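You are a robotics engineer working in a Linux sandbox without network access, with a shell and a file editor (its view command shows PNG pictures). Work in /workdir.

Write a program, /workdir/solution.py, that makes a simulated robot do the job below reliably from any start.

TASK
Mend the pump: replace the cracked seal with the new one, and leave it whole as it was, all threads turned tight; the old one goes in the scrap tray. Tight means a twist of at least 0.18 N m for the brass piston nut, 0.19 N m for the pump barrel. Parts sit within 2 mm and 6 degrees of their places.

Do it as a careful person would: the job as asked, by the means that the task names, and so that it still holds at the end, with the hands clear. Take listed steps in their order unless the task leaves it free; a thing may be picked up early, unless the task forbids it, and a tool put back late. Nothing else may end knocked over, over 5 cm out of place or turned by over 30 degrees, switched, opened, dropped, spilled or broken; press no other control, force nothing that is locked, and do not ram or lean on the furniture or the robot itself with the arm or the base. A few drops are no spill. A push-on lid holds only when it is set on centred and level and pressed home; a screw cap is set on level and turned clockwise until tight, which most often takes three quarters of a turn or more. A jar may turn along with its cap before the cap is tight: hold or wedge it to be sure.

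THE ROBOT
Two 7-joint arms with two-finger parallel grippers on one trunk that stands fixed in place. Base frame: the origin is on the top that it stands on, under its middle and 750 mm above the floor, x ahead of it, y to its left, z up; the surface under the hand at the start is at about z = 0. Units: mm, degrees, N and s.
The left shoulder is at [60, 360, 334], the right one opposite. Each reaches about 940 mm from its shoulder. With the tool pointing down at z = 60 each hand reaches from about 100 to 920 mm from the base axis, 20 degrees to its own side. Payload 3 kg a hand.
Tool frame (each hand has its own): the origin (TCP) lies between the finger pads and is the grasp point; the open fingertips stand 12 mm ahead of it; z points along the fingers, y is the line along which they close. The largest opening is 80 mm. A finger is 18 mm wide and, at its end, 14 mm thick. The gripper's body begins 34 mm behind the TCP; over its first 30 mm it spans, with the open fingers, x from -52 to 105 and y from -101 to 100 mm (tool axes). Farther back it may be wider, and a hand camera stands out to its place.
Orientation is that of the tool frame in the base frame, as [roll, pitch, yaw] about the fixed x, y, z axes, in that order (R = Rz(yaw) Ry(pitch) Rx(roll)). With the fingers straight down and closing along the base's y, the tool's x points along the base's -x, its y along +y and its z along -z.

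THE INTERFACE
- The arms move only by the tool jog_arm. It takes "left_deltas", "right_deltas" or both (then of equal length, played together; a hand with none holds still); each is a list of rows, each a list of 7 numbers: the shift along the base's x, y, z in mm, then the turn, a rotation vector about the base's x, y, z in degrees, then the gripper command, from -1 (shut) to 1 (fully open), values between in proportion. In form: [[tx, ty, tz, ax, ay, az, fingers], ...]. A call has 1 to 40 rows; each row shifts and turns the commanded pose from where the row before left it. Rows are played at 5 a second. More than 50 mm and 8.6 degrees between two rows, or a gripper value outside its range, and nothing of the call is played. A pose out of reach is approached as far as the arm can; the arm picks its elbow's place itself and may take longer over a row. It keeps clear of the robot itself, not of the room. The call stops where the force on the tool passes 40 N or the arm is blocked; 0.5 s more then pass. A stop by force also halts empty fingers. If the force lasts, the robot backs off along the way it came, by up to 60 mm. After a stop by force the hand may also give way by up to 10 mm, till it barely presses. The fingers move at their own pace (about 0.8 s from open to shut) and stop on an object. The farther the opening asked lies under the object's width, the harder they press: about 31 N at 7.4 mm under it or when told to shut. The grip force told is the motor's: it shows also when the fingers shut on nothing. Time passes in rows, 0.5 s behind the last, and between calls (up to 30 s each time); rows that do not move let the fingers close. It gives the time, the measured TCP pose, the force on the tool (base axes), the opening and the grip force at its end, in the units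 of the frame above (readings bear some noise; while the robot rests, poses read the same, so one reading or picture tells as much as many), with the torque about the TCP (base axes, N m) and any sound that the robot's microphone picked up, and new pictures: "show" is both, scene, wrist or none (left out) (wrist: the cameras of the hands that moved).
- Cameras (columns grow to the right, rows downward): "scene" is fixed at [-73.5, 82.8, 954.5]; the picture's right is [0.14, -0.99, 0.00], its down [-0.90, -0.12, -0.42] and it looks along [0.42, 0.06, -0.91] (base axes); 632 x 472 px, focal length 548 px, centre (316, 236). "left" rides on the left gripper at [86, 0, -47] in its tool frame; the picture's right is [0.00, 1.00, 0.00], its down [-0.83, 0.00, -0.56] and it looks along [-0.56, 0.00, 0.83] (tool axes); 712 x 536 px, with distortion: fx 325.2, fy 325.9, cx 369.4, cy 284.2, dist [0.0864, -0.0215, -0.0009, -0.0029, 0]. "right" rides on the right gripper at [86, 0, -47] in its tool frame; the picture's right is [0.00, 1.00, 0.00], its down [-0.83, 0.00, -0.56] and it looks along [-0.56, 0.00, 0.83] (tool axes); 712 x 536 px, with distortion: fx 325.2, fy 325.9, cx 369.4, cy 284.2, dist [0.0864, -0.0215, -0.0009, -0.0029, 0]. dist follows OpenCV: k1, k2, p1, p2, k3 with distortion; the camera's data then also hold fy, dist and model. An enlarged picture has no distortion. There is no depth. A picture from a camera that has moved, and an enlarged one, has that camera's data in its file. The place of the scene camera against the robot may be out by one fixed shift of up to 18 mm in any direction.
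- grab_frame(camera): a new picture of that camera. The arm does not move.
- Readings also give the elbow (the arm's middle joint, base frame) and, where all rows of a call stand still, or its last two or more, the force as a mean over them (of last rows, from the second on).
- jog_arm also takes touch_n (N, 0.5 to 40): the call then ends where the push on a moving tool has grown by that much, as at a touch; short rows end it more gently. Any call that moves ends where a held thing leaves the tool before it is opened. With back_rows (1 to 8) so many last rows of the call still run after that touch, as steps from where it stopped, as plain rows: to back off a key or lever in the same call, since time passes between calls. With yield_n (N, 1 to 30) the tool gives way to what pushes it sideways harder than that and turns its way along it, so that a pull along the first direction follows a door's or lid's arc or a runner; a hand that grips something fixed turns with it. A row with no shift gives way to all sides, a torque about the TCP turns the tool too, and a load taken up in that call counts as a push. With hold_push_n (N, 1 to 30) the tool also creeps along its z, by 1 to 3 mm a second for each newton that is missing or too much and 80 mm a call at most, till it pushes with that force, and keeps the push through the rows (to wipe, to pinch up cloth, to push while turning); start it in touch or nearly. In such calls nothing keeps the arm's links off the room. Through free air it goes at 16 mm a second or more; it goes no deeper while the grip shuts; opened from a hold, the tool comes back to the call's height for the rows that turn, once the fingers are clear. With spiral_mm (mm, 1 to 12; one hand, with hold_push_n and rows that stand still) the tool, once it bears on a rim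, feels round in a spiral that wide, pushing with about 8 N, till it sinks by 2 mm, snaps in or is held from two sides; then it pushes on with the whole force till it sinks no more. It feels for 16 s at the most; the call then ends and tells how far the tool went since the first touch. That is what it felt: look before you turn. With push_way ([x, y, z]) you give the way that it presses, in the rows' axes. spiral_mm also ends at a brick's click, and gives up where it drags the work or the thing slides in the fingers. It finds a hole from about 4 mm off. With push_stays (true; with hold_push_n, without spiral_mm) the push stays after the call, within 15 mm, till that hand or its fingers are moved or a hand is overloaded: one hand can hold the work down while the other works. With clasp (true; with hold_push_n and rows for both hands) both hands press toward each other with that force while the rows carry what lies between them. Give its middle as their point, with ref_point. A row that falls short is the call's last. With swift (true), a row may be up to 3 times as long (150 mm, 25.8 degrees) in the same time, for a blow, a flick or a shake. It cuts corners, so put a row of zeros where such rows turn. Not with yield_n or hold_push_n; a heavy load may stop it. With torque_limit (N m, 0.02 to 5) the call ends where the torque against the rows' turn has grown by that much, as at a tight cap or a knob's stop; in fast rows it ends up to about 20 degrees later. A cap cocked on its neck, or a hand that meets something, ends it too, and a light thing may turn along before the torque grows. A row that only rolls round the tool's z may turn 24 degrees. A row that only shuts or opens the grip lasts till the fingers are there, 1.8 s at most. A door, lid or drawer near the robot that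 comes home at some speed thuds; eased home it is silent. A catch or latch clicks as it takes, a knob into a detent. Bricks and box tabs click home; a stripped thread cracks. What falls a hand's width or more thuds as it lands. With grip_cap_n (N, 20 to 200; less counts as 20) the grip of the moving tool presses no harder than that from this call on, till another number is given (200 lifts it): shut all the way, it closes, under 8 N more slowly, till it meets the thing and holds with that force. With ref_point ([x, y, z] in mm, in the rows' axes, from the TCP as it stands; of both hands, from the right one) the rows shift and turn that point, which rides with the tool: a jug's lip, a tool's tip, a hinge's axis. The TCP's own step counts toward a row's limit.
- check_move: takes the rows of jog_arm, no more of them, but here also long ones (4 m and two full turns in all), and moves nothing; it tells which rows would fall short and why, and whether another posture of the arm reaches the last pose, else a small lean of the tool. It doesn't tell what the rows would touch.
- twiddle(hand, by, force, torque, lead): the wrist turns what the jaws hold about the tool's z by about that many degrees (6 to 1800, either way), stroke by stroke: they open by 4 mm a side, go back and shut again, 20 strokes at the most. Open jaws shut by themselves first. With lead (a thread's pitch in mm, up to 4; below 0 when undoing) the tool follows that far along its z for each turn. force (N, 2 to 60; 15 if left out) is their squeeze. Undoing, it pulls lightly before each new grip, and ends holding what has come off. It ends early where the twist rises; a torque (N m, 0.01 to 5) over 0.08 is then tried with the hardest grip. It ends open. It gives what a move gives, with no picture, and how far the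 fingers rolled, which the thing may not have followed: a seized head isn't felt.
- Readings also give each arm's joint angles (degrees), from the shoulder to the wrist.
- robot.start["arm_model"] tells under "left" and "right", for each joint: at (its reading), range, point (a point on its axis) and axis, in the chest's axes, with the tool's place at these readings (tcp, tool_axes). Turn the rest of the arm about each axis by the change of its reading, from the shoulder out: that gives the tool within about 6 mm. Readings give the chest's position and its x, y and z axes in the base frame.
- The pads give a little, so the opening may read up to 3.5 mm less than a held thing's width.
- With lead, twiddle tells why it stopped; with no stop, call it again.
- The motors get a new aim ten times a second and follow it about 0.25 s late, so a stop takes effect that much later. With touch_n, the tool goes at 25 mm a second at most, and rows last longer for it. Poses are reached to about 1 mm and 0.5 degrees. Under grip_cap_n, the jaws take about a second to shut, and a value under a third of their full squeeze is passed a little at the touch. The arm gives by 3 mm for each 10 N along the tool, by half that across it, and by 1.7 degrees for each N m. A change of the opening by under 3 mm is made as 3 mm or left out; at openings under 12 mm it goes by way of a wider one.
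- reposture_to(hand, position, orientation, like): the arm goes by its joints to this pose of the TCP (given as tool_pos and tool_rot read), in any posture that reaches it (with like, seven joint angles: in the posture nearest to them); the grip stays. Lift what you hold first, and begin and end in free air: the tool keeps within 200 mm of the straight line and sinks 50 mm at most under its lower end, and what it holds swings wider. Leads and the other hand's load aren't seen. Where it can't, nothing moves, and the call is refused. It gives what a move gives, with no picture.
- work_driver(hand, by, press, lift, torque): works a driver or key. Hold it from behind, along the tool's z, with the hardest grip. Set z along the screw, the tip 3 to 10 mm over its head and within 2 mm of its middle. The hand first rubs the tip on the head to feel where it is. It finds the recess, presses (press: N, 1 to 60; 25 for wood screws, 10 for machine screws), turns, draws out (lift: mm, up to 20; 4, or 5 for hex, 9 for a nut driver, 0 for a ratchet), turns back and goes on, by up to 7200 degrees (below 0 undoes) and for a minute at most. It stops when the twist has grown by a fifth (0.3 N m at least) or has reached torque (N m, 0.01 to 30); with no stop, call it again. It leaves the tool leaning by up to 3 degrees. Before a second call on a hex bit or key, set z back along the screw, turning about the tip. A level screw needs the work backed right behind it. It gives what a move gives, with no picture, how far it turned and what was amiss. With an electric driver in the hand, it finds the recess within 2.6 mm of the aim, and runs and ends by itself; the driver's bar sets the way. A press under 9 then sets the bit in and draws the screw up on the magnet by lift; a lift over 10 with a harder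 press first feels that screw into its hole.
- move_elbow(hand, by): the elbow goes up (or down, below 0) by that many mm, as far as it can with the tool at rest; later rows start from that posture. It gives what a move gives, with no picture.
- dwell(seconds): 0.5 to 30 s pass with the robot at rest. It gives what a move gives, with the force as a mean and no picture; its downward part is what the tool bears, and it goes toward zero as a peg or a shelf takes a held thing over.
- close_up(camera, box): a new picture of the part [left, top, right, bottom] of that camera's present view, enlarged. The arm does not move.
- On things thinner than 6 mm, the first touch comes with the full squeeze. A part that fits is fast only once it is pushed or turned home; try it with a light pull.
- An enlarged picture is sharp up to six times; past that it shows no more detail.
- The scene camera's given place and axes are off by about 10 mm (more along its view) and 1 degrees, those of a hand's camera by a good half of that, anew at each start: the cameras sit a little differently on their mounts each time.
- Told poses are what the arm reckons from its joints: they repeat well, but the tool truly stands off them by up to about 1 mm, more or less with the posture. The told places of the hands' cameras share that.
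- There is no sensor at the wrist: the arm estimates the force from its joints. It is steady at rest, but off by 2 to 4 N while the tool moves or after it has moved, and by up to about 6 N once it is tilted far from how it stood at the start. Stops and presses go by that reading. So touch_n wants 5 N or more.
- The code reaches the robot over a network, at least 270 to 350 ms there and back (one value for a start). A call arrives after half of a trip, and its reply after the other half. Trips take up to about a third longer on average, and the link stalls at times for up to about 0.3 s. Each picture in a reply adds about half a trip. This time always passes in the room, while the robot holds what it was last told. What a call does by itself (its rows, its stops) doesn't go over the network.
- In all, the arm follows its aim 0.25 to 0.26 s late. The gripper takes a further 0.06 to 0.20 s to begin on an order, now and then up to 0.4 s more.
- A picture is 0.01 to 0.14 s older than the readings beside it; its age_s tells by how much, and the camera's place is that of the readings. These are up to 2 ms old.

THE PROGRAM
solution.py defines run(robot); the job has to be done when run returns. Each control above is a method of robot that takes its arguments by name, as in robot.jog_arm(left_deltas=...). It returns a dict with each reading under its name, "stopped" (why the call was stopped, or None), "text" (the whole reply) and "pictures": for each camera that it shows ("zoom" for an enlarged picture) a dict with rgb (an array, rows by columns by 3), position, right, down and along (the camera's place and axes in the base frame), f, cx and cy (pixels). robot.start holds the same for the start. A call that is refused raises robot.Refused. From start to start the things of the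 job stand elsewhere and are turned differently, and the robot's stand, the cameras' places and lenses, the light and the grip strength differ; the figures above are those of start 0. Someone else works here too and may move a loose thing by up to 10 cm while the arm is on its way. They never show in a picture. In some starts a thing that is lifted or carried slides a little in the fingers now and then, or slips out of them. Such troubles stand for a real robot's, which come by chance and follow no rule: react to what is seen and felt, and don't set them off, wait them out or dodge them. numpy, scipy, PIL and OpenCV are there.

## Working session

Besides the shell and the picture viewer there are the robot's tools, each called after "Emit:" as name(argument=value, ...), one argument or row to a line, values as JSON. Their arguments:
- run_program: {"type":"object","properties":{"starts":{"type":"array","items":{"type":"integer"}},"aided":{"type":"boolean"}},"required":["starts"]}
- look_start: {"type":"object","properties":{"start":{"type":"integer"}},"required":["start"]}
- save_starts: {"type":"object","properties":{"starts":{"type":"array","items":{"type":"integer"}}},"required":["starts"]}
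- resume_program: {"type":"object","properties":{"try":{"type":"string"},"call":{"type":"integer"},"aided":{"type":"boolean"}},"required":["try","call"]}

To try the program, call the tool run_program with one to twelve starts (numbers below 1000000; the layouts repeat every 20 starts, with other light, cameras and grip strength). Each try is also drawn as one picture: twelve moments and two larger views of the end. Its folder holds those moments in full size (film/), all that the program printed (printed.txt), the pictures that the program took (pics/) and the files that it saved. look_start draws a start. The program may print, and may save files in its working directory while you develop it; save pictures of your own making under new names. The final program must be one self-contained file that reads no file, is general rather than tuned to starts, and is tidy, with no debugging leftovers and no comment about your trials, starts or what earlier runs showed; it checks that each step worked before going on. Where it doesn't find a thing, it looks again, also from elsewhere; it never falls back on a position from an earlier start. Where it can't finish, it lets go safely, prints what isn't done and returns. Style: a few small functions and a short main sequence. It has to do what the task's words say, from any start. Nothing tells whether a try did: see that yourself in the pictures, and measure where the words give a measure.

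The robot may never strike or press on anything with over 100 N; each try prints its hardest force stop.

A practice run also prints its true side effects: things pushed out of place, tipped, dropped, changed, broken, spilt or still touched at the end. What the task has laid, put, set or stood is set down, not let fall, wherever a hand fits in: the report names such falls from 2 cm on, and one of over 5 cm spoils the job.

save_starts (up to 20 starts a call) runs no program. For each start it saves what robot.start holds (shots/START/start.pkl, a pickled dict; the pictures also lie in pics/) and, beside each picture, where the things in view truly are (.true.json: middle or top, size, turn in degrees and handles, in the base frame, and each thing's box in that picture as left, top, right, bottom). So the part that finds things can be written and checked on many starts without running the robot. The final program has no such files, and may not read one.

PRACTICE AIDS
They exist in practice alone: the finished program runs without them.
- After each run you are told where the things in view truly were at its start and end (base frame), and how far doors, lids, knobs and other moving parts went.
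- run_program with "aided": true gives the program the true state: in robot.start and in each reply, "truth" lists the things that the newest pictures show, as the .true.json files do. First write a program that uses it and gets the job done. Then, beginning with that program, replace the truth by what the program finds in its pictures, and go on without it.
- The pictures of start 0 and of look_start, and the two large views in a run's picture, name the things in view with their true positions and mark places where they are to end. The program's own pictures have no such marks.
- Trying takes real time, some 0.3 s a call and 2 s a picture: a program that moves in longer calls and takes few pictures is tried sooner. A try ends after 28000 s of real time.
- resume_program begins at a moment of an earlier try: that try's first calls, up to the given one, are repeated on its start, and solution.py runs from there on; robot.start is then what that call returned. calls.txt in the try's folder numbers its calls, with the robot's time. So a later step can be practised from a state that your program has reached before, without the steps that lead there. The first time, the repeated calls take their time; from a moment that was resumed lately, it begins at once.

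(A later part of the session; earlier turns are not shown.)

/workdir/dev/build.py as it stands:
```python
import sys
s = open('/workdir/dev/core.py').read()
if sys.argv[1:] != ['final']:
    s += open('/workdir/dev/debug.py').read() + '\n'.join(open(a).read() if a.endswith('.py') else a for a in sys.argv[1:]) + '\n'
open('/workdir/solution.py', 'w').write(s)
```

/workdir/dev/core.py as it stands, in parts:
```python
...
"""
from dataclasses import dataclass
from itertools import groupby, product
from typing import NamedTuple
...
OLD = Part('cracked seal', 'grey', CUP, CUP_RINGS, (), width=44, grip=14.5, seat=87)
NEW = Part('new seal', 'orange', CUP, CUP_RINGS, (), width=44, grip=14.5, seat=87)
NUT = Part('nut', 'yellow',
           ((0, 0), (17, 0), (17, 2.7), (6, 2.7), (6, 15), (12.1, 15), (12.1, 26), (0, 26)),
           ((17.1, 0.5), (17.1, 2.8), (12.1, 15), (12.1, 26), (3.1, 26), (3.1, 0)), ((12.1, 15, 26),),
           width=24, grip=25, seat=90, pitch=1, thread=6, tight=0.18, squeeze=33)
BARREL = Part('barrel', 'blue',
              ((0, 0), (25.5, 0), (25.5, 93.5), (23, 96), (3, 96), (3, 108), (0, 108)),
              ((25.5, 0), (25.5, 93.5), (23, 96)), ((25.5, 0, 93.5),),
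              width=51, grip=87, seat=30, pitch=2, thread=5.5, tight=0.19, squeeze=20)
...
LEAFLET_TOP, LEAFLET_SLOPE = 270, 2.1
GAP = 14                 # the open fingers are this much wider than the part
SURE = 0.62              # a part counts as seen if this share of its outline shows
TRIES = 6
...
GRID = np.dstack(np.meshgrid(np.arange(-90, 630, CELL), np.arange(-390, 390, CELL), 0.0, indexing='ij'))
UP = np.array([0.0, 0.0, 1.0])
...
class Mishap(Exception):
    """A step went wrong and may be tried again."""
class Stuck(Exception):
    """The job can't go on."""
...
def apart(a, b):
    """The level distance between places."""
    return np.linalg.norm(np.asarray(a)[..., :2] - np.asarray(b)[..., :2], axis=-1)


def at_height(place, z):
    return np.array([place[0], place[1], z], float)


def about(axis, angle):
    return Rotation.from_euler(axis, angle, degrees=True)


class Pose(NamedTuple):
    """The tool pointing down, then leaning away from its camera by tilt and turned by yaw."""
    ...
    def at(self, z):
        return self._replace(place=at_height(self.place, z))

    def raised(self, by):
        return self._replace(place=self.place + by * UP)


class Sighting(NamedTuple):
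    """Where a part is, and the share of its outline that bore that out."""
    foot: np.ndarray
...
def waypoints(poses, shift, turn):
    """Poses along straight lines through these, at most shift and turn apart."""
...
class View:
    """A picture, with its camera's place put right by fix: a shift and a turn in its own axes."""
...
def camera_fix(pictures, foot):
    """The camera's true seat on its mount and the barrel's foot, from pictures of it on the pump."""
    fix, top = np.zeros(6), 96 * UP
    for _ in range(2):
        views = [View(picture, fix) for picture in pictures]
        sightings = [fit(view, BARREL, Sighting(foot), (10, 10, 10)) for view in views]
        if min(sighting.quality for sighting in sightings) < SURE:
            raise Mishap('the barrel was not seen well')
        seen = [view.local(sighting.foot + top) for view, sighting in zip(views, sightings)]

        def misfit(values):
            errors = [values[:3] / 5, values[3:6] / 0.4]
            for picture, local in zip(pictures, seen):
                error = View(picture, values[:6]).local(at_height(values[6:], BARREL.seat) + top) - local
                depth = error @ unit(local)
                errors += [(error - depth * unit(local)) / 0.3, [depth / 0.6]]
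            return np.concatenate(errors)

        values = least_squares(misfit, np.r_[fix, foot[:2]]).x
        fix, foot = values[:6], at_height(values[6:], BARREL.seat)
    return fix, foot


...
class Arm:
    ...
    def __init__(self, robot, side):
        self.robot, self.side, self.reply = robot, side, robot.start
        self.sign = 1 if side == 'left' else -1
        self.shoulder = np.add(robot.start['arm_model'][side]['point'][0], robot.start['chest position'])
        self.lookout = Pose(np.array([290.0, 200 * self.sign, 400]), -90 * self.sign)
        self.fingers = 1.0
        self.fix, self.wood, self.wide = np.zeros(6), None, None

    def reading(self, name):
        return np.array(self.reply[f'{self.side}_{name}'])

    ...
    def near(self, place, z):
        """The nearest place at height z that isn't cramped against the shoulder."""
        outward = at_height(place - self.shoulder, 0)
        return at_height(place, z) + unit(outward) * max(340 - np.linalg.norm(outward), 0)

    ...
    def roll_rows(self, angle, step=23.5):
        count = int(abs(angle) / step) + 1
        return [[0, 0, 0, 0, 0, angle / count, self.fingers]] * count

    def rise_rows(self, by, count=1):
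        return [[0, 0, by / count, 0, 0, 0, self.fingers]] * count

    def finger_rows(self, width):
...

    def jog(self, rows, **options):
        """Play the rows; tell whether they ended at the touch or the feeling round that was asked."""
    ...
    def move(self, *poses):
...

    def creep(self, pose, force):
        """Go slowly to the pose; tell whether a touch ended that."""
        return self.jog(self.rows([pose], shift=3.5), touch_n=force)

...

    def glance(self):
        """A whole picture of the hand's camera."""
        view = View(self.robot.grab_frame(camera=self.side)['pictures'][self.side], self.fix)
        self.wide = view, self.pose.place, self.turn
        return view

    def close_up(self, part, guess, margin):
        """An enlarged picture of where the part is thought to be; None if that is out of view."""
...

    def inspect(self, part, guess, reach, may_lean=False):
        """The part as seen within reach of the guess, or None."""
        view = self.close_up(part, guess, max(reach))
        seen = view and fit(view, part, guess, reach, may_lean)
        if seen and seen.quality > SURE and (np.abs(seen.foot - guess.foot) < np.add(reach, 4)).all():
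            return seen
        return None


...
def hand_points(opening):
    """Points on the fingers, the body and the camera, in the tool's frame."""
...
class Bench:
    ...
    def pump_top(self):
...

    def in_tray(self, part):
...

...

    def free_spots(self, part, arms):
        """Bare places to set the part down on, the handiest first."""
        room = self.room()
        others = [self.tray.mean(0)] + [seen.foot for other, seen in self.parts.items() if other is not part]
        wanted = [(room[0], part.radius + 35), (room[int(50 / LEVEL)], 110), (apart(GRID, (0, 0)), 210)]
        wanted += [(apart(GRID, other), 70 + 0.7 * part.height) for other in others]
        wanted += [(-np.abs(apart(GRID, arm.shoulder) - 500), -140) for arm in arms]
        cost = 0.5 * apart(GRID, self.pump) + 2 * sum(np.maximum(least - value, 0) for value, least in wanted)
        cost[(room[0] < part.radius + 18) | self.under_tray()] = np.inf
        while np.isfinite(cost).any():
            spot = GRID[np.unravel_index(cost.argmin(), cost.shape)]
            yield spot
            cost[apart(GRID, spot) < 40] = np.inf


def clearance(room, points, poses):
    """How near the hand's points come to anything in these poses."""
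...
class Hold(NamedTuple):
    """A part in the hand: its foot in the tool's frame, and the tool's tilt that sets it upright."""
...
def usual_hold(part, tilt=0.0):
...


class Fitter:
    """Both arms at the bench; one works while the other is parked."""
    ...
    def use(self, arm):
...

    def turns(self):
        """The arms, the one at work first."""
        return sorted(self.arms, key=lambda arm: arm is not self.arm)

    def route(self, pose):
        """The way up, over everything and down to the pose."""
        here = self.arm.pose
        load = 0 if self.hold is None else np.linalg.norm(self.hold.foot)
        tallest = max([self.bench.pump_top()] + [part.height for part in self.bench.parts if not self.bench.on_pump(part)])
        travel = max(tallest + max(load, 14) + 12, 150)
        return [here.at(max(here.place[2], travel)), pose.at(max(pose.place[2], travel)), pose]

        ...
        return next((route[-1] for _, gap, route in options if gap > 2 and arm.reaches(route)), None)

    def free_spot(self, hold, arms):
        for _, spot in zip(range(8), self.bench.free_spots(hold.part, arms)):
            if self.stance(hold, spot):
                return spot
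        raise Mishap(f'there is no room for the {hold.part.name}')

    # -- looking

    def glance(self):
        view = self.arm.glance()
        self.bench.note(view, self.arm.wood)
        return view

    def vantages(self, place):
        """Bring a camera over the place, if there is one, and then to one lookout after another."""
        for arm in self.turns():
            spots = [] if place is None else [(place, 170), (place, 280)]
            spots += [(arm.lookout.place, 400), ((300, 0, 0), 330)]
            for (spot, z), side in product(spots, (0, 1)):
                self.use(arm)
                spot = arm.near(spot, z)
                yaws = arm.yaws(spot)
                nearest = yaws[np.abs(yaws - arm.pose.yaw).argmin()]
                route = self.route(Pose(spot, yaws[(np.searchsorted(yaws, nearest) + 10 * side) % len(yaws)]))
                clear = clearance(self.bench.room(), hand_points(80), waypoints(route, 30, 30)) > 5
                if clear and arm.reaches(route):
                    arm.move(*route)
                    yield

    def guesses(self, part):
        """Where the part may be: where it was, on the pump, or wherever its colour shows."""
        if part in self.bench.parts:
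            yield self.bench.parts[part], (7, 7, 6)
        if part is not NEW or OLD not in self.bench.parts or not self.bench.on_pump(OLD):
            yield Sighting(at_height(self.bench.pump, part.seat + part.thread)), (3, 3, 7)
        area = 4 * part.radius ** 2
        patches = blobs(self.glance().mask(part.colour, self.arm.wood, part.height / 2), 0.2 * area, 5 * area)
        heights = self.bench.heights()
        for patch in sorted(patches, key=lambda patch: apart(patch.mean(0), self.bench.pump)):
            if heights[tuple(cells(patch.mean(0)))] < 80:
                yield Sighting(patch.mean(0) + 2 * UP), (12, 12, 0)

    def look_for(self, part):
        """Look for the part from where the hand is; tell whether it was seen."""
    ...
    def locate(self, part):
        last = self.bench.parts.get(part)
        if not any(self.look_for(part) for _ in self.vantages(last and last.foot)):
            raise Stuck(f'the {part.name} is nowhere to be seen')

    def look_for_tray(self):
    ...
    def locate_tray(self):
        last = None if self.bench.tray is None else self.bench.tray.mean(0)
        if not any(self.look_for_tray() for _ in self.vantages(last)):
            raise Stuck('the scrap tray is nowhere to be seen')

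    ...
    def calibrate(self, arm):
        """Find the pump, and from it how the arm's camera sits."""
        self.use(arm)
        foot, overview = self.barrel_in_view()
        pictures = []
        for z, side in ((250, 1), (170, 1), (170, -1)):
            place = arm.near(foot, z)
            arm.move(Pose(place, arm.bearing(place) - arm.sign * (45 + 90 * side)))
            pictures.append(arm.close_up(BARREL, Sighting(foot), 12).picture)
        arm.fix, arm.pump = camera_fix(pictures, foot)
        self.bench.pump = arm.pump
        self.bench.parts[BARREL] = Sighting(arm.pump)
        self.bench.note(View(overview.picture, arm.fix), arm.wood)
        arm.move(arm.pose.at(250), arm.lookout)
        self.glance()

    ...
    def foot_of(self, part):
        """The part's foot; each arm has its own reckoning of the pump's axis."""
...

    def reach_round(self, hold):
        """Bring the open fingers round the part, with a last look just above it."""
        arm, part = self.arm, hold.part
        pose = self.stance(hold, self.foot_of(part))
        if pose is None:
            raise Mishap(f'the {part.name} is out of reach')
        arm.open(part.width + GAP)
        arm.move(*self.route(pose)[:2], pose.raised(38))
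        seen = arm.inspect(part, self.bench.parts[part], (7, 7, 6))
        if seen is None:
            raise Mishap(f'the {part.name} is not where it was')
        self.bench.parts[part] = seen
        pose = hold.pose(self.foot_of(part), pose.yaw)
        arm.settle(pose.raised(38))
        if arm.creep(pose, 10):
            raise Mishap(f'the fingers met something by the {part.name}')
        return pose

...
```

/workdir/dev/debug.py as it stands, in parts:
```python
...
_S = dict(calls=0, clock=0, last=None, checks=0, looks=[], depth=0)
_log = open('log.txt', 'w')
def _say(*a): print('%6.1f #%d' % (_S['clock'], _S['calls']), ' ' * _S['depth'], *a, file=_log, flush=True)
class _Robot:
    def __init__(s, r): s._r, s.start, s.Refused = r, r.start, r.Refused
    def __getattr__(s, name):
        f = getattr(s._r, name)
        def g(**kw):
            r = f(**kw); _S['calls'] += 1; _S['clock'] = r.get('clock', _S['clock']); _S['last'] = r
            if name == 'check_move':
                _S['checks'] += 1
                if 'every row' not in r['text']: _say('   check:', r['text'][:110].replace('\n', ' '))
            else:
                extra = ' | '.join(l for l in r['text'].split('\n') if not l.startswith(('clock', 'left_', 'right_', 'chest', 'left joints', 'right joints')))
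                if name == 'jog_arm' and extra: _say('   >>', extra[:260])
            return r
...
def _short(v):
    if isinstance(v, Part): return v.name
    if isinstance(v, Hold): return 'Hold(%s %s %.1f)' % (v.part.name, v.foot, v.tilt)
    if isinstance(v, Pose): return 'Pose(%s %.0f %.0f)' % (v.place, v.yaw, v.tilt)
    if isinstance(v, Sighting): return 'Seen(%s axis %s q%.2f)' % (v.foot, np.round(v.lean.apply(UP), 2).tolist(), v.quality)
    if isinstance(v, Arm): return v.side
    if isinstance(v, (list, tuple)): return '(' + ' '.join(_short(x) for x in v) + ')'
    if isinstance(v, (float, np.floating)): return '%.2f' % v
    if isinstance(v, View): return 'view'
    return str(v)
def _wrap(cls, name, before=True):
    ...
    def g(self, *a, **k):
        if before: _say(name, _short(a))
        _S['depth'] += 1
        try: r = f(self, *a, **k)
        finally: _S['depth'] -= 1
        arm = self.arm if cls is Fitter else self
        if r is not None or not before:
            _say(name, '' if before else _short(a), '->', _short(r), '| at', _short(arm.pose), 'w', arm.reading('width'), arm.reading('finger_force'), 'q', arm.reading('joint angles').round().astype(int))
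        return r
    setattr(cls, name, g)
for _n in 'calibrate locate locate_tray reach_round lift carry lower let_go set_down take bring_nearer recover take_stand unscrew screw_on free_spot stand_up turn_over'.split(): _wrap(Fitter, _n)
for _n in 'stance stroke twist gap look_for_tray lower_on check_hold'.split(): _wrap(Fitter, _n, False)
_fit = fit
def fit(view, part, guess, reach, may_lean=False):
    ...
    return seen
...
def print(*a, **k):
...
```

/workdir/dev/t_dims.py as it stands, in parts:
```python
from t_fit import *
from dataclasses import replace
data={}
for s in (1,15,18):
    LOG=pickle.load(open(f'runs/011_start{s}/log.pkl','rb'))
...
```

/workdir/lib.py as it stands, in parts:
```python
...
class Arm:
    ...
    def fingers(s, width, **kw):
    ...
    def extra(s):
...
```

```bash
cd /workdir && nproc && free -g | head -2 && grep -v ' fit ' runs/014_start2/log.txt | cut -c1-190 | awk '{k=$0; sub(/^ *[0-9.]+ #[0-9]+ +/,"",k); gsub(/[0-9.]+/,"N",k); if(k==p){c++} else {if(c>0)print "      (+" c " alike)"; c=0; print}; p=k}' | head -120
```

```text
2
               total        used        free      shared  buff/cache   available
Mem:               3           0           3           0           0           3
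   0.0 #0  ==== STEP 0 survey ()
   0.0 #0  calibrate (left)
  30.5 #14  calibrate (right)
  56.2 #28  look_for_tray () -> True | at Pose([ 290.  -200.5  400.4] 90 -0) w 80.0 0.1 q [ 74 -61 -27 151 -24  87 -29]
  56.2 #31  fix [(array([-0.2, -1.8,  3.7, -0. , -0.1, -0.1]), array([105.7,  10. ,  30. ])), (array([ 2.4, -5.5,  2.3,  0.1,  0.1,  0.1]), array([105.1,  10.2,  30. ]))] main right
  56.2 #31  PRINT Done: find the pump, the tray and the new seal
  56.2 #31  ==== STEP 1 take_off (barrel)
  56.2 #31  locate (barrel)
  62.8 #34  unscrew (barrel)
  62.8 #34   take_stand (barrel)
  62.8 #35       check: right hand would fall short: row 4 (row 4: the arm would meet the robot's body; short by 20.0 mm and 0.0 degre
  62.8 #41       check: right hand would fall short: row 3 (row 3: the arm would meet the robot's body; short by 4.0 mm and 0.0 degree
      (+2 alike)
  77.2 #58   take_stand  -> ([105.1  10.2 117. ] 112.05 255.05) | at Pose([105.3   9.4 116.5] 112 -0) w 65.1 0.1 q [101  -2 -18 161  -2  21 -27]
  81.9 #60   stroke (barrel [105.1  10.2 117. ] 112.05 255.05) -> None | at Pose([105.2  10.2 117.4] 255 -0) w 51.1 34.2 q [ 101   -2  -18  161   -2   21 -171]
  89.8 #63   stroke (barrel [105.1  10.2 117. ] 112.05 255.05) -> None | at Pose([105.1  10.2 120.6] 255 -0) w 50.1 34.2 q [  91   -3   -8  161   -1   22 -171]
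  97.3 #66   stroke (barrel [105.1  10.2 117. ] 112.05 255.05) -> None | at Pose([105.1  10.4 121.1] 255 0) w 50.6 34.6 q [  83   -3    0  161    0   22 -172]
 105.0 #69   stroke (barrel [105.1  10.2 117. ] 112.05 255.05) -> None | at Pose([105.3  10.5 121.4] 255 -0) w 50.6 34.5 q [  77   -3    7  161    1   22 -173]
 112.6 #72   stroke (barrel [105.1  10.2 117. ] 112.05 255.05) -> None | at Pose([105.1  10.4 120.8] 255 0) w 49.9 34.0 q [  72   -3   12  161    2   21 -173]
 120.5 #75   stroke (barrel [105.1  10.2 117. ] 112.05 255.05) -> None | at Pose([105.2  10.7 121.3] 255 -0) w 51.1 34.0 q [  68   -3   15  161    3   22 -174]
 128.1 #78   stroke (barrel [105.1  10.2 117. ] 112.05 255.05) -> None | at Pose([105.4  11.3 121.1] 254 0) w 50.6 34.0 q [  66   -3   18  161    3   22 -174]
      (+1 alike)
 136.9 #82   lift (Hold(barrel [ 0.   0.  85.6] 0.0))
 144.4 #84  free_spot (Hold(barrel [ 0.   0.  85.6] 0.0) (right))
 144.4 #85       check: right hand would fall short: row 3, 4 (row 3: the arm would meet the other arm; short by 15.0 mm and 0.0 degre
      (+1 alike)
 144.4 #87       check: right hand would fall short: row 3, 4 (row 3: the arm would meet the other arm; short by 7.0 mm and 1.0 degree
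 144.4 #88       check: right hand would fall short: row 3, 4 (row 3: the arm would meet the other arm; short by 27.0 mm and 3.0 degre
      (+3 alike)
 144.4 #92       check: right hand would fall short: row 3, 4 (row 3: the arm would meet the other arm; short by 27.0 mm and 10.0 degr
 144.4 #93       check: right hand would fall short: row 3, 4 (row 3: the arm would meet the other arm; short by 15.0 mm and 6.0 degre
 144.4 #94       check: right hand would fall short: row 5 (row 5: the arm would meet the robot's body; short by 33.0 mm and 0.0 degre
      (+6 alike)
 144.4 #101       check: right hand would fall short: row 6, 7 (row 6: the arm would meet the other arm; short by 10.0 mm and 9.0 degre
 144.4 #102       check: right hand would fall short: row 6, 7 (row 6: the arm would meet the other arm; short by 17.0 mm and 16.0 degr
      (+3 alike)
 144.4 #105   stance (Hold(barrel [ 0.   0.  85.6] 0.0) [102. 219.   0.]) -> None | at Pose([104.4   7.3 215.8] 255 -0) w 50.4 34.0 q [  67  -21   17  159   10   42 -179]
 144.4 #106       check: right hand would fall short: row 3, 4 (row 3: the arm would meet the robot's body; short by 110.0 mm and 1.0 d
      (+2 alike)
 144.4 #109       check: right hand would fall short: row 3, 4 (row 3: the arm would meet the robot's body; short by 110.0 mm and 12.0 
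      (+5 alike)
 144.4 #115       check: right hand would fall short: row 3, 4, 5 (row 3: the arm would meet the robot's body; short by 37.0 mm and 16.
      (+6 alike)
 144.4 #122       check: right hand would fall short: row 4, 5, 6, 7 (row 4: the arm would meet the robot's body; short by 21.0 mm and 
      (+4 alike)
 144.4 #126   stance (Hold(barrel [ 0.   0.  85.6] 0.0) [ 21. 210.   0.]) -> None | at Pose([104.4   7.3 215.8] 255 -0) w 50.4 34.0 q [  67  -21   17  159   10   42 -179]
 144.4 #127       check: right hand would fall short: row 3, 4 (row 3: the arm would meet the other arm; short by 7.0 mm and 0.0 degree
 144.4 #128       check: right hand would fall short: row 4 (row 4: the arm would meet the robot's body; short by 17.0 mm and 0.0 degre
 144.4 #129       check: right hand would fall short: row 3, 4 (row 3: the arm would meet the other arm; short by 16.0 mm and 1.0 degre
      (+5 alike)
 144.4 #135       check: right hand would fall short: row 5 (row 5: the arm would meet the robot's body; short by 33.0 mm and 0.0 degre
      (+7 alike)
 144.4 #143       check: right hand would fall short: row 6, 7 (row 6: the arm would meet the other arm; short by 10.0 mm and 8.0 degre
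 144.4 #144       check: right hand would fall short: row 6, 7 (row 6: the arm would meet the other arm; short by 17.0 mm and 15.0 degr
      (+3 alike)
 144.4 #147   stance (Hold(barrel [ 0.   0.  85.6] 0.0) [141. 234.   0.]) -> None | at Pose([104.4   7.3 215.8] 255 -0) w 50.4 34.0 q [  67  -21   17  159   10   42 -179]
 144.4 #148       check: right hand would fall short: row 2, 3, 4 (row 2: the arm would meet the robot's body; short by 17.0 mm and 0.0
      (+12 alike)
 144.4 #161       check: right hand would fall short: row 3, 4, 5, 6 (row 3: the arm would meet the robot's body; short by 15.0 mm and 
      (+6 alike)
 144.4 #168       check: right hand would fall short: row 4, 5, 6, 7, 8 (row 4: the arm would meet the robot's body; short by 14.0 mm a
 144.4 #168   stance (Hold(barrel [ 0.   0.  85.6] 0.0) [-21. 210.   0.]) -> None | at Pose([104.4   7.3 215.8] 255 -0) w 50.4 34.0 q [  67  -21   17  159   10   42 -179]
 144.4 #169       check: right hand would fall short: row 3, 4 (row 3: the arm would meet the other arm; short by 25.0 mm and 1.0 degre
      (+5 alike)
 144.4 #175       check: right hand would fall short: row 3, 4 (row 3: the arm would meet the other arm; short by 37.0 mm and 10.0 degr
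      (+3 alike)
 144.4 #179       check: right hand would fall short: row 4, 5 (row 4: the arm would meet the other arm; short by 10.0 mm and 5.0 degre
 144.4 #180       check: right hand would fall short: row 5 (row 5: the arm would meet the robot's body; short by 33.0 mm and 0.0 degre
      (+4 alike)
 144.4 #185       check: right hand would fall short: row 6, 7 (row 6: the arm would meet the other arm; short by 6.0 mm and 6.0 degree
 144.4 #186       check: right hand would fall short: row 6, 7 (row 6: the arm would meet the other arm; short by 13.0 mm and 13.0 degr
      (+3 alike)
 144.4 #189   stance (Hold(barrel [ 0.   0.  85.6] 0.0) [ 63. 210.   0.]) -> None | at Pose([104.4   7.3 215.8] 255 -0) w 50.4 34.0 q [  67  -21   17  159   10   42 -179]
 144.4 #190       check: right hand would fall short: row 4 (row 4: the arm would meet the other arm; short by 117.0 mm and 0.0 degrees
 144.4 #191       check: right hand would fall short: row 4 (row 4: the arm would meet the robot's body; short by 33.0 mm and 0.0 degre
 144.4 #192       check: right hand would fall short: row 3, 4 (row 3: the arm would meet the other arm; short by 15.0 mm and 1.0 degre
      (+4 alike)
 144.4 #197       check: right hand would fall short: row 4 (row 4: the arm would meet the robot's body; short by 23.0 mm and 0.0 degre
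      (+7 alike)
 144.4 #205       check: right hand would fall short: row 6, 7 (row 6: the arm would meet the other arm; short by 5.0 mm and 4.0 degree
 144.4 #206       check: right hand would fall short: row 6, 7 (row 6: the arm would meet the other arm; short by 14.0 mm and 10.0 degr
      (+4 alike)
 144.4 #210   stance (Hold(barrel [ 0.   0.  85.6] 0.0) [174. 258.   0.]) -> None | at Pose([104.4   7.3 215.8] 255 -0) w 50.4 34.0 q [  67  -21   17  159   10   42 -179]
 144.4 #211       check: right hand would fall short: row 4 (row 4: the arm would meet the robot's body; short by 27.0 mm and 0.0 degre
 144.4 #212   stance (Hold(barrel [ 0.   0.  85.6] 0.0) [177. 216.   0.]) -> Pose([177.  216.   85.6] 264 0) | at Pose([104.4   7.3 215.8] 255 -0) w 50.4 34.0 q [  67  -21   17  159   10   4
 144.4 #212  free_spot  -> [177. 216.   0.] | at Pose([104.4   7.3 215.8] 255 -0) w 50.4 34.0 q [  67  -21   17  159   10   42 -179]
 144.4 #212  set_down ([177. 216.   0.])
 144.4 #212   carry ([177. 216.   0.])
 144.4 #213        check: right hand would fall short: row 4 (row 4: the arm would meet the robot's body; short by 27.0 mm and 0.0 degre
 144.4 #214    stance (Hold(barrel [ 0.   0.  85.6] 0.0) [177. 216.   0.]) -> Pose([177.  216.   85.6] 264 0) | at Pose([104.4   7.3 215.8] 255 -0) w 50.4 34.0 q [  67  -21   17  159   10   
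 191.3 #216    check_hold () -> None | at Pose([177.2 217.  213.6] 264 0) w 50.4 34.1 q [  62   16   17  118   -6   48 -181]
 191.3 #216   lower ([177. 216.   0.] 6.00)
 197.9 #220       >> stopped in row 5 (right hand): the force on the tool changed by as much as was asked; the commanded pose now lies on the row's line, as far along as the tool got
 197.9 #220   lower  -> -0.03 | at Pose([176.2 215.2  86.7] 264 -0) w 50.4 33.6 q [  65   29   13  119  -12   33 -177]
 197.9 #220   let_go ([177. 216.   0.])
 201.7 #222  PRINT Done: take off the barrel
 201.7 #222  ==== STEP 2 take_off (nut)
 201.7 #222  locate (nut)
 204.4 #225  unscrew (nut)
 204.4 #225   take_stand (nut)
 204.4 #226       check: right hand would fall short: row 8 (row 8: the arm would meet the robot's body; short by 22.0 mm and 0.0 degre
 204.4 #232       check: right hand would fall short: row 7 (row 7: the arm would meet the robot's body; short by 7.0 mm and 0.0 degree
      (+2 alike)
 218.7 #249   take_stand  -> ([105.1  10.2 115. ] 112.05 255.05) | at Pose([105.3  10.2 114.7] 255 0) w 38.4 0.0 q [  61   -2   23  161    1   20 -173]
 225.0 #251   stroke (nut [105.1  10.2 115. ] 112.05 255.05) -> None | at Pose([105.1  10.6 115.2] 255 -0) w 24.6 34.2 q [  59   -2   25  161    2   21 -174]
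 232.6 #254   stroke (nut [105.1  10.2 115. ] 112.05 255.05) -> None | at Pose([105.1  10.4 118.9] 255 0) w 23.5 34.3 q [  57   -3   26  161    3   21 -174]
      (+11 alike)
 325.6 #290   stroke (nut [105.1  10.2 115. ] 112.05 255.05) -> None | at Pose([105.7  12.  117.7] 255 0) w 23.7 34.0 q [  55   -2   29  161    4   21 -174]
 333.3 #293   stroke (nut [105.1  10.2 115. ] 112.05 255.05) -> None | at Pose([105.7  12.1 117.7] 255 0) w 23.7 33.9 q [  55   -2   29  161    3   21 -174]
      (+2 alike)
 350.3 #300   lift (Hold(nut [ 0.   0.  22.5] 0.0))
 354.4 #302  free_spot (Hold(nut [ 0.   0.  22.5] 0.0) (right))
 354.4 #303   stance (Hold(nut [ 0.   0.  22.5] 0.0) [210. -27.   0.]) -> Pose([210.  -27.   22.5] 17 0) | at Pose([103.8   5.4 152.3] 255 -1) w 23.5 34.4 q [  58  -11   28  161   11   29 -1
 354.4 #303  free_spot  -> [210. -27.   0.] | at Pose([103.8   5.4 152.3] 255 -1) w 23.5 34.4 q [  58  -11   28  161   11   29 -180]
 354.4 #303  set_down ([210. -27.   0.])
 354.4 #303   carry ([210. -27.   0.])
 354.4 #304    stance (Hold(nut [ 0.   0.  22.5] 0.0) [210. -27.   0.]) -> Pose([210.  -27.   22.5] 17 0) | at Pose([103.8   5.4 152.3] 255 -1) w 23.5 34.4 q [  58  -11   28  161   11   29 -
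 363.0 #306  PRINT Once more: the nut is not held as it was
 363.0 #306  recover ()
 365.0 #307  free_spot (Hold(nut [ 0.   0.  22.5] 0.0) (right))
```

View /workdir/runs/014_start2/film.png

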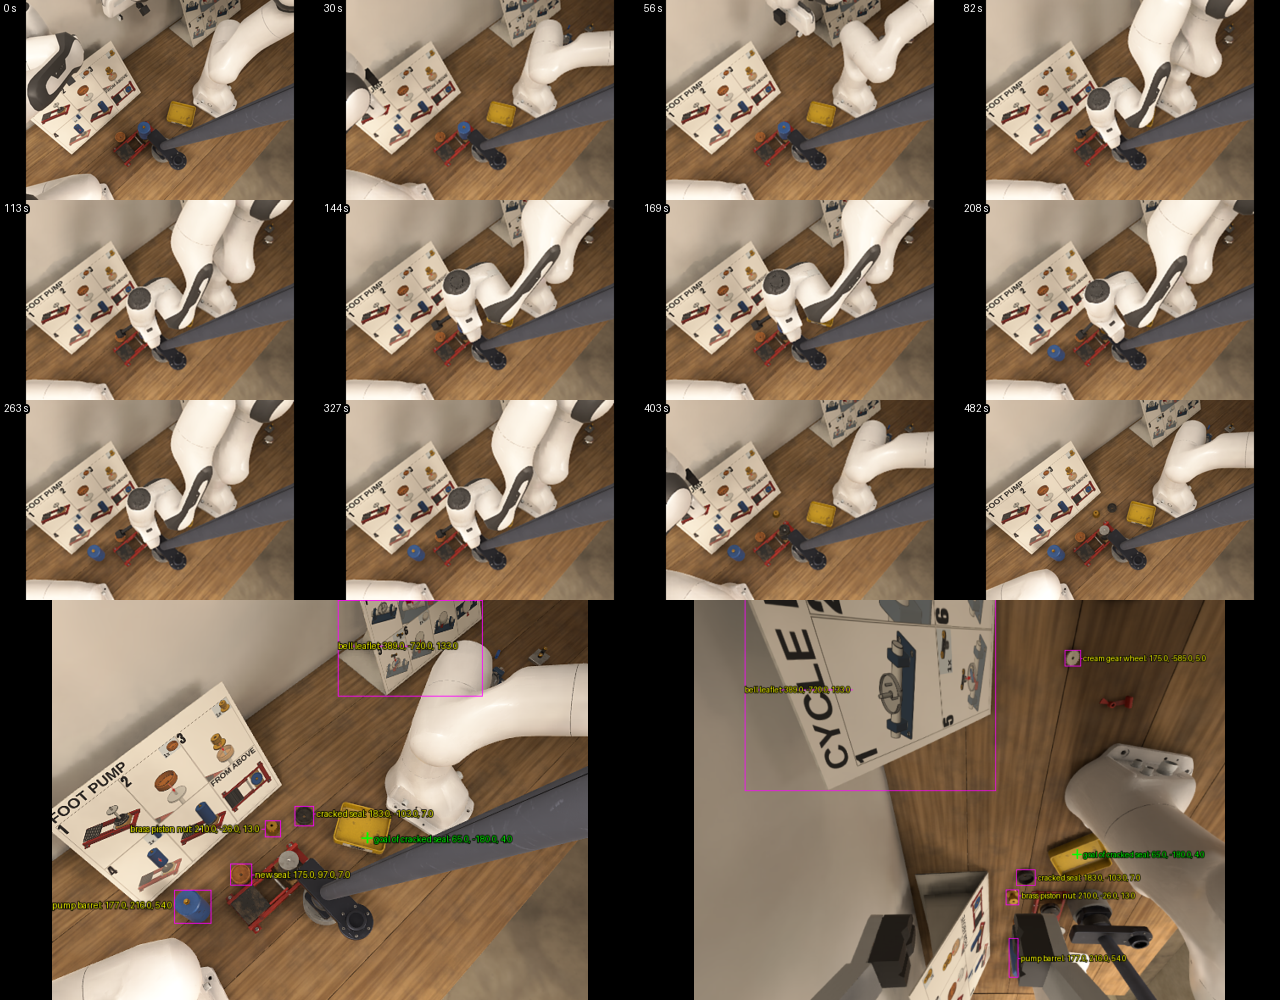

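```bash
cd /workdir && cp dev/core.py dev/core_v1.py && python3 - <<'EOF'
import re
s = open('dev/core.py').read()
def sub(old, new, count=1):
    global s
    assert s.count(old) >= 1, old
    s = s.replace(old, new, count)
def between(a, b, new):
    global s
    i = s.index(a); j = s.index(b, i)
    s = s[:i] + new + s[j:]

sub("from dataclasses import dataclass\nfrom itertools import groupby, product", "import re\nfrom dataclasses import dataclass\nfrom itertools import product, takewhile")
sub('''    def raised(self, by):
        return self._replace(place=self.place + by * UP)
''', '''    def raised(self, by):
        return self._replace(place=self.place + by * UP)

    def ahead(self, x):
        return self._replace(place=np.maximum(self.place, (x, -np.inf, -np.inf)))
''')
sub('''    for _ in range(2):
        views = [View(picture, fix) for picture in pictures]
        sightings = [fit(view, BARREL, Sighting(foot), (10, 10, 10)) for view in views]''', '''    for reach in ((22, 22, 10), (4, 4, 4)):
        views = [View(picture, fix) for picture in pictures]
        sightings = [fit(view, BARREL, Sighting(foot), reach) for view in views]''')
sub('''        self.fix, self.wood, self.wide = np.zeros(6), None, None
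''', '''        self.fix = np.zeros(6)   # how its camera sits off the told place
        self.wood = None         # the bench's tint in its pictures
        self.wide = None         # its last whole picture, with the tool's place and turn
        self.pump = None         # the pump's axis by its own reckoning
''')
between("    def creep(self, pose, force):", "    def glance(self):\n        \"\"\"A whole", '''    def creep(self, z, force):
        """Go slowly up or down to this height; tell whether something bars the way."""
        while True:
            way = z - self.pose.place[2]
            if not self.jog(self.rise_rows(way, int(abs(way) / 3.5) + 1), touch_n=force):
                return False
            if abs(z - self.pose.place[2]) > abs(way) - 1.5:
                return True

    def open(self, width):
        self.jog(self.finger_rows(width) + self.rise_rows(0, 2))

    def holds(self, part):
        return self.fingers < -0.9 and abs(self.reading('width') - part.width) < 4

    def falls_short(self, poses):
        """The number of the first row toward these poses that is out of reach, or 0."""
        rows = np.array(self.rows(poses, 200, 45)).tolist()
        short = re.search(r'fall short: row (\\d+)', self.robot.check_move(**{f'{self.side}_deltas': rows})['text'])
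        return int(short[1]) if short else 0

    def park(self):
        """Up and out to its own side, where it is in nobody's way."""
        out = self.pose.ahead(ROUND_TRUNK)
        self.move(out, out.ahead(300).at(400)._replace(tilt=0),
                  self.lookout._replace(place=np.array([330.0, 520 * self.sign, 400])))

''')
sub('''    def inspect(self, part, guess, reach, may_lean=False):
        """The part as seen within reach of the guess, or None."""
        view = self.close_up(part, guess, max(reach))
        seen = view and fit(view, part, guess, reach, may_lean)
        if seen and seen.quality > SURE and''', '''    def inspect(self, part, guess, reach, sure=SURE):
        """The part as seen within reach of the guess, or None."""
        view = self.close_up(part, guess, max(reach))
        seen = view and fit(view, part, guess, reach)
        if seen and seen.quality > sure and''')
sub("GAP = 14 ", "ROUND_TRUNK = 230        # from this far ahead on, the hand turns clear of the trunk\nGAP = 14 ")
sub('''    def free_spots(self, part, arms):''', '''    def free_spots(self, part, arms, shoulders):''')
sub('''        wanted += [(-np.abs(''', '''        wanted += [(apart(GRID, shoulder), 240) for shoulder in shoulders] + [(GRID[..., 0], 150)]
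        wanted += [(-np.abs(''')

between("    def route(self, pose):", "    # -- looking", '''    def over(self, pose):
        """The pose, lifted till the hand and its load pass over everything."""
        load = 0 if self.hold is None else np.linalg.norm(self.hold.foot)
        standing = [part.height for part in self.bench.parts if not self.bench.on_pump(part)]
        return pose.at(max(max([self.bench.pump_top()] + standing) + max(load, 14) + 12, 150, pose.place[2]))

    def route(self, poses, opening, aim=None):
        """The roomiest way up, across and down to one of the poses that the working arm can go, or None."""
        arm, room, points = self.arm, self.bench.room(aim), hand_points(opening)
        up, options = self.over(arm.pose), []
        for pose in poses:
            over = self.over(pose)
            ways = [[up, over, pose]]
            if min(up.place[0], over.place[0]) < ROUND_TRUNK:
                ways.append([up, up.ahead(ROUND_TRUNK), over.ahead(ROUND_TRUNK), over, pose])
            for way in ways:
                gap = clearance(room, points, waypoints(way, 30, 30))
                if gap > 2:
                    options.append((0.02 * abs(pose.yaw - up.yaw) + len(way) - min(gap, 25), way))
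        options.sort(key=lambda option: option[0])
        return next((way for _, way in options if not arm.falls_short(way)), None)

    def way_to(self, hold, foot):
        """A route that ends with the part at foot between the fingers, or None."""
        return self.route([hold.pose(foot, yaw) for yaw in self.arm.yaws(foot)], hold.part.width + GAP, foot)

    def free_spot(self, hold, arms):
        spots = self.bench.free_spots(hold.part, arms, [arm.shoulder for arm in self.arms])
        for _, spot in zip(range(8), spots):
            if self.way_to(hold, spot):
                return spot
        raise Mishap(f'there is no room for the {hold.part.name}')

''')
between("    def vantages(self, place):", "    def guesses(self, part):", '''    def vantages(self, place):
        """Bring a camera over the place, from two sides, and then to one lookout after another."""
        for arm in self.turns():
            for spot, z in ((place, 170), (place, 280), (arm.lookout.place, 400), ((300, 0, 0), 330)):
                spot = self.use(arm).near(spot, z)
                poses = [Pose(spot, yaw) for yaw in arm.yaws(spot)[::2]]
                for _ in range(2):
                    way = self.route(poses, 80)
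                    if way:
                        arm.move(*way)
                        yield
                        poses = [pose for pose in poses if np.cos(np.radians(pose.yaw - way[-1].yaw)) < -0.3]

''')
sub('''        last = self.bench.parts.get(part)
        if not any(self.look_for(part) for _ in self.vantages(last and last.foot)):''', '''        last = self.bench.parts.get(part, Sighting(self.arm.pose.place))
        if not any(self.look_for(part) for _ in self.vantages(last.foot)):''')
sub("last = None if self.bench.tray is None else self.bench.tray.mean(0)", "last = self.arm.pose.place if self.bench.tray is None else self.bench.tray.mean(0)")
sub("pictures.append(arm.close_up(BARREL, Sighting(foot), 12).picture)", "pictures.append(arm.close_up(BARREL, Sighting(foot), 20).picture)")

i = s.index("    def reach_round(self, hold):")
s = s[:i] + '''    def approach(self, hold, foot):
        """Bring the open fingers to just above the part at foot."""
        way = self.way_to(hold, foot)
        if way is None:
            raise Mishap(f'the {hold.part.name} is out of reach')
        self.arm.open(hold.part.width + GAP)
        self.arm.move(*way[:-1], way[-1].raised(38))
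        return way[-1]

    def close_in(self, pose):
        self.arm.move(pose.raised(38))
        if self.arm.creep(pose.place[2], 10):
            raise Mishap('the fingers met something')

    def pick(self, hold):
        """Take the part, with a last look from just above it."""
        part = hold.part
        yaw = self.approach(hold, self.foot_of(part)).yaw
        seen = self.arm.inspect(part, self.bench.parts[part], (7, 7, 6))
        if seen is None:
            raise Mishap(f'the {part.name} is not where it was')
        self.bench.parts[part] = seen
        self.close_in(hold.pose(self.foot_of(part), yaw))
        self.lift(hold)

    def lift(self, hold):
        """Shut the fingers on the part and lift it clear."""
        arm, part = self.arm, hold.part
        arm.jog(arm.finger_rows(0) + arm.rise_rows(0), grip_cap_n=200)
        if not arm.holds(part):
            raise Mishap(f'the fingers missed the {part.name}')
        on_pump, foot = self.bench.on_pump(part), self.bench.parts.pop(part).foot
        self.hold = hold
        if arm.creep(arm.pose.place[2] + (self.bench.pump_top() - foot[2] + 6 if on_pump else 12), 18):
            raise Mishap(f'the {part.name} is caught')

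    def check_hold(self):
        """See how the part really sits between the fingers."""
        arm, (part, foot, tilt) = self.arm, self.hold
        place, turn = arm.pose.place, arm.turn
        swings = (about('y', swing) for swing in (0, 12, -12, 24, -24))
        guesses = [Sighting(place + (turn * swing).apply(foot), turn * swing * Pose(UP, 0, tilt).turn.inv())
                   for swing in swings]
        if not arm.holds(part):
            raise Mishap(f'the {part.name} has slipped out')
        view, seen = arm.close_up(part, guesses[0], 12), Sighting(place)
        for guess in guesses:
            if seen.quality < 0.72:
                seen = max(seen, fit(view, part, guess, (6, 6, 9), True), key=lambda sighting: sighting.quality)
        if seen.quality < SURE:
            raise Mishap(f'the {part.name} is not held as it was')
        axis = turn.inv().apply(seen.lean.apply(UP))
        upright = np.degrees(np.arctan2(axis[0], -axis[2]))
        foot = turn.inv().apply(seen.foot - place) * (1, 0, 1)
        self.hold = Hold(part, foot, upright if abs(upright - tilt) > 2.5 else tilt)

    def carry(self, foot):
        """Bring the held part over foot, at the height of travel."""
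        way = self.way_to(self.hold, foot)
        if way is None:
            raise Mishap(f"the {self.hold.part.name}'s place is out of reach")
        self.arm.move(*way[:-1])
        self.check_hold()

    def lower(self, foot, clear):
        """Lower the held part, slowly from the height clear on; tell how far over foot it bears."""
        arm = self.arm
        above = self.hold.pose(at_height(foot, clear + 6), arm.pose.yaw)
        arm.move(above.at(max(arm.pose.place[2], above.place[2])), above)
        return self.bear_down(foot)

    def bear_down(self, foot):
        home = self.hold.pose(foot, 0).place[2]
        self.arm.creep(home - 5, 6)
        return self.arm.pose.place[2] - home

    def let_go(self, foot):
        arm, part = self.arm, self.hold.part
        self.hold, self.bench.parts[part] = None, Sighting(foot)
        arm.open(part.width + GAP)
        arm.creep(arm.pose.place[2] + 25, 15)

    def set_down(self, foot):
        self.carry(foot)
        if self.lower(foot, foot[2] + 6) > 8:
            raise Mishap(f'something is in the way of the {self.hold.part.name}')
        self.let_go(foot)

    def take(self, part, goal):
        """Get the part into a hand that also reaches goal, by way of a free spot if need be."""
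        hold = usual_hold(part)
        if self.hold and not self.way_to(self.hold, goal):
            self.set_down(self.free_spot(self.hold, self.arms))
        for _ in range(3):
            if self.hold:
                return
            self.locate(part)
            for arm in self.turns():
                self.use(arm)
                if self.way_to(hold, self.foot_of(part)) and self.way_to(hold, goal):
                    return self.pick(hold)
            self.bring_nearer(part)
        raise Stuck(f"neither arm reaches the {part.name}'s place")

    def bring_nearer(self, part):
        """Move the part to where both arms reach it."""
        for tilts in ((0,), (20, 35, 45)):
            for arm, tilt in product(self.turns(), tilts):
                self.use(arm)
                hold = usual_hold(part, tilt)
                if self.way_to(hold, self.foot_of(part)):
                    spot = self.free_spot(hold, self.arms)
                    self.pick(hold)
                    return self.set_down(spot)
        raise Stuck(f'neither arm reaches the {part.name}')

    def recover(self):
        """After a mishap: keep hold of what is still held, else open, and rise."""
        arm = self.arm
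        arm.jog(arm.rise_rows(0, 2))
        if self.hold and not arm.holds(self.hold.part):
            self.hold = None
        if not self.hold:
            arm.open(max(arm.reading('width') + GAP, 62))
        if self.bench.pump is not None:
            arm.creep(self.over(arm.pose).place[2], 20)

    # -- threads

    def take_stand(self, part):
        """Put the main arm's fingers round the part on the pump; give the span of yaws that they can sweep."""
        arm = self.use(self.main)
        pose = self.approach(usual_hold(part), at_height(arm.pump, part.seat))
        self.close_in(pose)
        room, points, yaws = self.bench.room(pose.place), hand_points(60), arm.yaws(pose.place)
        ends = []
        for onward in (yaws[yaws < pose.yaw + 1][::-1], yaws[yaws > pose.yaw - 1]):
            poses = (pose._replace(yaw=yaw) for yaw in onward)
            poses = list(takewhile(lambda turned: clearance(room, points, [turned]) > 2, poses)) or [pose]
            ends.append(poses[max((arm.falls_short(poses) or len(poses) + 2) - 3, 0)].yaw)
        if ends[1] - ends[0] < 30:
            raise Mishap('there is no room to turn the hand')
        return ends

    def stroke(self, part, start, end, push=0.0, squeeze=200):
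        """Open, swing back to start, take hold and turn the part on to end."""
        arm = self.arm
        rows = arm.finger_rows(part.width + 9) + arm.roll_rows(start - arm.pose.yaw)
        rows += arm.finger_rows(0) + arm.rise_rows(-push) + arm.roll_rows(end - start) + arm.rise_rows(push)
        arm.jog(rows, grip_cap_n=squeeze)
        if not arm.holds(part):
            raise Mishap(f'the fingers lost the {part.name}')

    def feel_axis(self):
        """Grip the barrel from several sides: each time it draws the hand onto its axis."""
        arm, sides, offsets = self.main, [], []
        for yaw in np.linspace(*self.take_stand(BARREL), 4):
            self.stroke(BARREL, yaw, yaw)
            sides.append(arm.turn.apply((0, 1, 0))[:2])
            offsets.append(sides[-1] @ (arm.pose.place - arm.pump)[:2])
        arm.pump = arm.pump + [*np.linalg.lstsq(sides, offsets, rcond=0.2)[0], 0]
        self.withdraw(BARREL)

    def withdraw(self, part):
        self.arm.open(part.width + GAP)
        self.arm.creep(self.arm.pose.place[2] + 38, 15)

    def unscrew(self, part):
        """Turn the part till a light pull lifts it, and take it off."""
        low, high = self.take_stand(part)
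        arm = self.arm
        for _ in range(int(3 * 360 * part.thread / part.pitch / (high - low))):
            self.stroke(part, low, high)
            before = arm.pose.place[2]
            arm.jog(arm.rise_rows(5) + arm.rise_rows(0))
            if arm.pose.place[2] - before > 2.5:
                return self.lift(Hold(part, (before - part.seat - part.thread) * UP, 0.0))
            arm.jog(arm.rise_rows(-5))
        raise Mishap(f'the {part.name} has not come loose yet')

    def gap(self, part):
        """Open, and see how far the part is over its seat."""
        self.arm.open(part.width + 9)
        guess = Sighting(at_height(self.arm.pump, part.seat + part.thread / 2))
        seen = self.arm.inspect(part, guess, (0, 0, 6), 0.42)
        if seen is None:
            raise Mishap(f'the {part.name} is not on its thread')
        return seen.foot[2] - part.seat

    def twist(self, part, start):
        """Turn the part on against the slipping grip; give the most torque that it bears."""
        arm, torques = self.arm, []
        self.stroke(part, start, start - 10, 0, part.squeeze)
        for _ in range(3):
            arm.jog(arm.roll_rows(-6, 3) + arm.rise_rows(0, 3))
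            torques.append(arm.reading('torque')[2])
        arm.open(part.width + 9)
        return max(torques) - arm.reading('torque')[2]

    def screw_on(self, part):
        """Turn the part down to its seat and on till it is tight."""
        low, high = self.take_stand(part)
        lead = part.pitch * (high - low) / 360
        for _ in range(int((part.thread + 3) / lead)):
            self.stroke(part, high, low, 1.5, part.squeeze)
            if self.gap(part) < 1.2:
                break
        else:
            self.withdraw(part)
            self.unscrew(part)
            raise Mishap(f'the {part.name} does not go down its thread')
        for count in range(int(6 / lead)):
            self.stroke(part, high, low, 0, part.squeeze)
            if count * lead > 1.5 and self.twist(part, high) > part.tight + 0.02 and self.gap(part) < 1.5:
                self.bench.parts[part] = Sighting(at_height(self.bench.pump, part.seat))
                return self.withdraw(part)
        raise Mishap(f'the {part.name} is not tight yet')

    # -- the steps

    def survey(self):
        for arm in self.arms:
            if arm.pump is None:
                self.calibrate(arm)
        self.main = min(self.arms, key=lambda arm: abs(apart(arm.shoulder, self.bench.pump) - 480))
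        for part in (OLD, NUT):
            self.bench.parts[part] = Sighting(at_height(self.bench.pump, part.seat))
        self.look_for_tray() or self.locate_tray()
        self.look_for(NEW) or self.locate(NEW)
        self.feel_axis()

    def take_off(self, part):
        """Unscrew the part and stand it on the bench."""
        self.use(self.main)
        if not self.hold:
            self.locate(part)
            if not self.bench.on_pump(part):
                return
            self.unscrew(part)
        self.set_down(self.free_spot(self.hold, [self.main]))

    def scrap(self, part):
        """Lay the part in the tray."""
        self.take(part, self.bench.tray.mean(0))
        goal = self.bench.tray.mean(0)
        self.carry(goal)
        if not self.look_for_tray():
            self.locate_tray()
        self.set_down(self.bench.tray.mean(0))
        self.locate(part)
        self.look_for_tray()
        if not self.bench.in_tray(part):
            raise Mishap(f'the {part.name} is not in the tray')

    def mount(self, part):
        """Set the part on the pump, down to where it rests."""
        self.take(part, at_height(self.bench.pump, part.seat))
        arm = self.arm
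        foot = at_height(arm.pump, part.seat + part.thread)
        self.carry(foot)
        if self.lower(foot, self.bench.pump_top()) > 2.5:
            arm.jog(arm.rise_rows(0, 2), hold_push_n=8, spiral_mm=4, push_way=[0, 0, -1])
            if self.bear_down(foot) > 2.5:
                raise Mishap(f'the {part.name} does not go on')
        self.let_go(foot)
        if not self.rests(part):
            raise Mishap(f'the {part.name} is not in its place')

    def rests(self, part):
        """Whether the part is seen on the pump, as far down as it goes without turning."""
        self.locate(part)
        return self.bench.on_pump(part) and self.bench.parts[part].foot[2] < part.seat + part.thread + 2.5

    def put_on(self, part):
        """Set the part on the pump and, if it has a thread, turn it tight."""
        if self.hold or not self.rests(part):
            self.mount(part)
        if part.pitch:
            self.screw_on(part)

    def stand_back(self):
        """Set down whatever is still held and take the hand away."""
        if self.hold:
            self.set_down(self.free_spot(self.hold, [self.arm]))
        self.recover()
        self.arm.park()

    def attempt(self, step, *parts):
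        """Do a step, picking up again after each mishap."""
        for count in range(TRIES):
            try:
                if count:
                    self.recover()
                return step(*parts)
            except Mishap as mishap:
                print(f'Once more: {mishap}')
        raise Stuck('it failed time and again')


def run(robot):
    fitter = Fitter(robot)
    steps = [('find the pump, the tray and the new seal', fitter.survey),
             ('take off the barrel', fitter.take_off, BARREL),
             ('take off the nut', fitter.take_off, NUT),
             ('lay the cracked seal in the tray', fitter.scrap, OLD),
             ('put on the new seal', fitter.put_on, NEW),
             ('screw on the nut', fitter.put_on, NUT),
             ('screw on the barrel', fitter.put_on, BARREL)]
    try:
        while steps:
            fitter.attempt(*steps[0][1:])
            print(f'Done: {steps.pop(0)[0]}')
    except (Stuck, robot.Refused) as trouble:
        print(f'Gave up: {trouble}. Not done: ' + '; '.join(step[0] for step in steps))
    try:
        fitter.attempt(fitter.stand_back)
    except (Stuck, robot.Refused) as trouble:
        print(f'The hand is not clear: {trouble}')
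'''
open('dev/core.py', 'w').write(s)
d = open('dev/debug.py').read()
d = d.replace("'calibrate locate locate_tray reach_round lift carry lower let_go set_down take bring_nearer recover take_stand unscrew screw_on free_spot stand_up turn_over'", "'calibrate locate locate_tray pick lift lower let_go set_down take bring_nearer recover take_stand unscrew screw_on free_spot feel_axis stand_up turn_over'")
d = d.replace("'stance stroke twist gap look_for_tray lower_on check_hold'", "'way_to stroke twist gap look_for_tray check_hold'")
d = d.replace("if 'every row' not in r['text']: _say('   check:', r['text'][:110].replace('\\n', ' '))", "if 'every row' not in r['text']: _S.setdefault('why', []).append(re.sub(r'[0-9.,]+', '', (re.findall(r'\\(row \\d+: ([^;)]*)', r['text']) or [r['text'][:80]])[0]))")
d = d.replace("def _say(*a): print(", "def _say(*a):\n    why = _S.pop('why', None)\n    if why: _say('   checks failed:', {w: why.count(w) for w in set(why)})\n    print(")
d = d.replace("if name == 'jog_arm' and extra: _say('   >>', extra[:260])", "extra = ' | '.join(e for e in extra.split(' | ') if 'as was asked' not in e)\n                if name == 'jog_arm' and extra: _say('   >>', extra[:260])")
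d = d.replace("    if isinstance(v, (list, tuple)):", "    if isinstance(v, list) and v and isinstance(v[0], Pose): return 'way%d to ' % len(v) + _short(v[-1])\n    if isinstance(v, (list, tuple)):")
d = d.replace("'q', arm.reading('joint angles').round().astype(int))", "'q', arm.reading('joint angles').round().astype(int), 'F', arm.reading('contact_force'))")
open('dev/debug.py', 'w').write(d)
EOF
python3 dev/build.py && python3 -c "import ast;ast.parse(open('/workdir/solution.py').read())" && grep -n "self.route(\|stance(" dev/core.py
```

```text
593:        return self.route([hold.pose(foot, yaw) for yaw in self.arm.yaws(foot)], hold.part.width + GAP, foot)
616:                    way = self.route(poses, 80)
```

```bash
cd /workdir && python3 - <<'EOF'
s = open('dev/core.py').read()
old = '''        """The arms, the one at work first."""
        return sorted('''
new = '''        """The arms, the one at work first; while it holds something, that one alone."""
        return [self.arm] if self.hold else sorted('''
assert old in s
s = s.replace(old, new)
open('dev/core.py', 'w').write(s)
EOF
python3 dev/build.py
```

```text
(no output)
```

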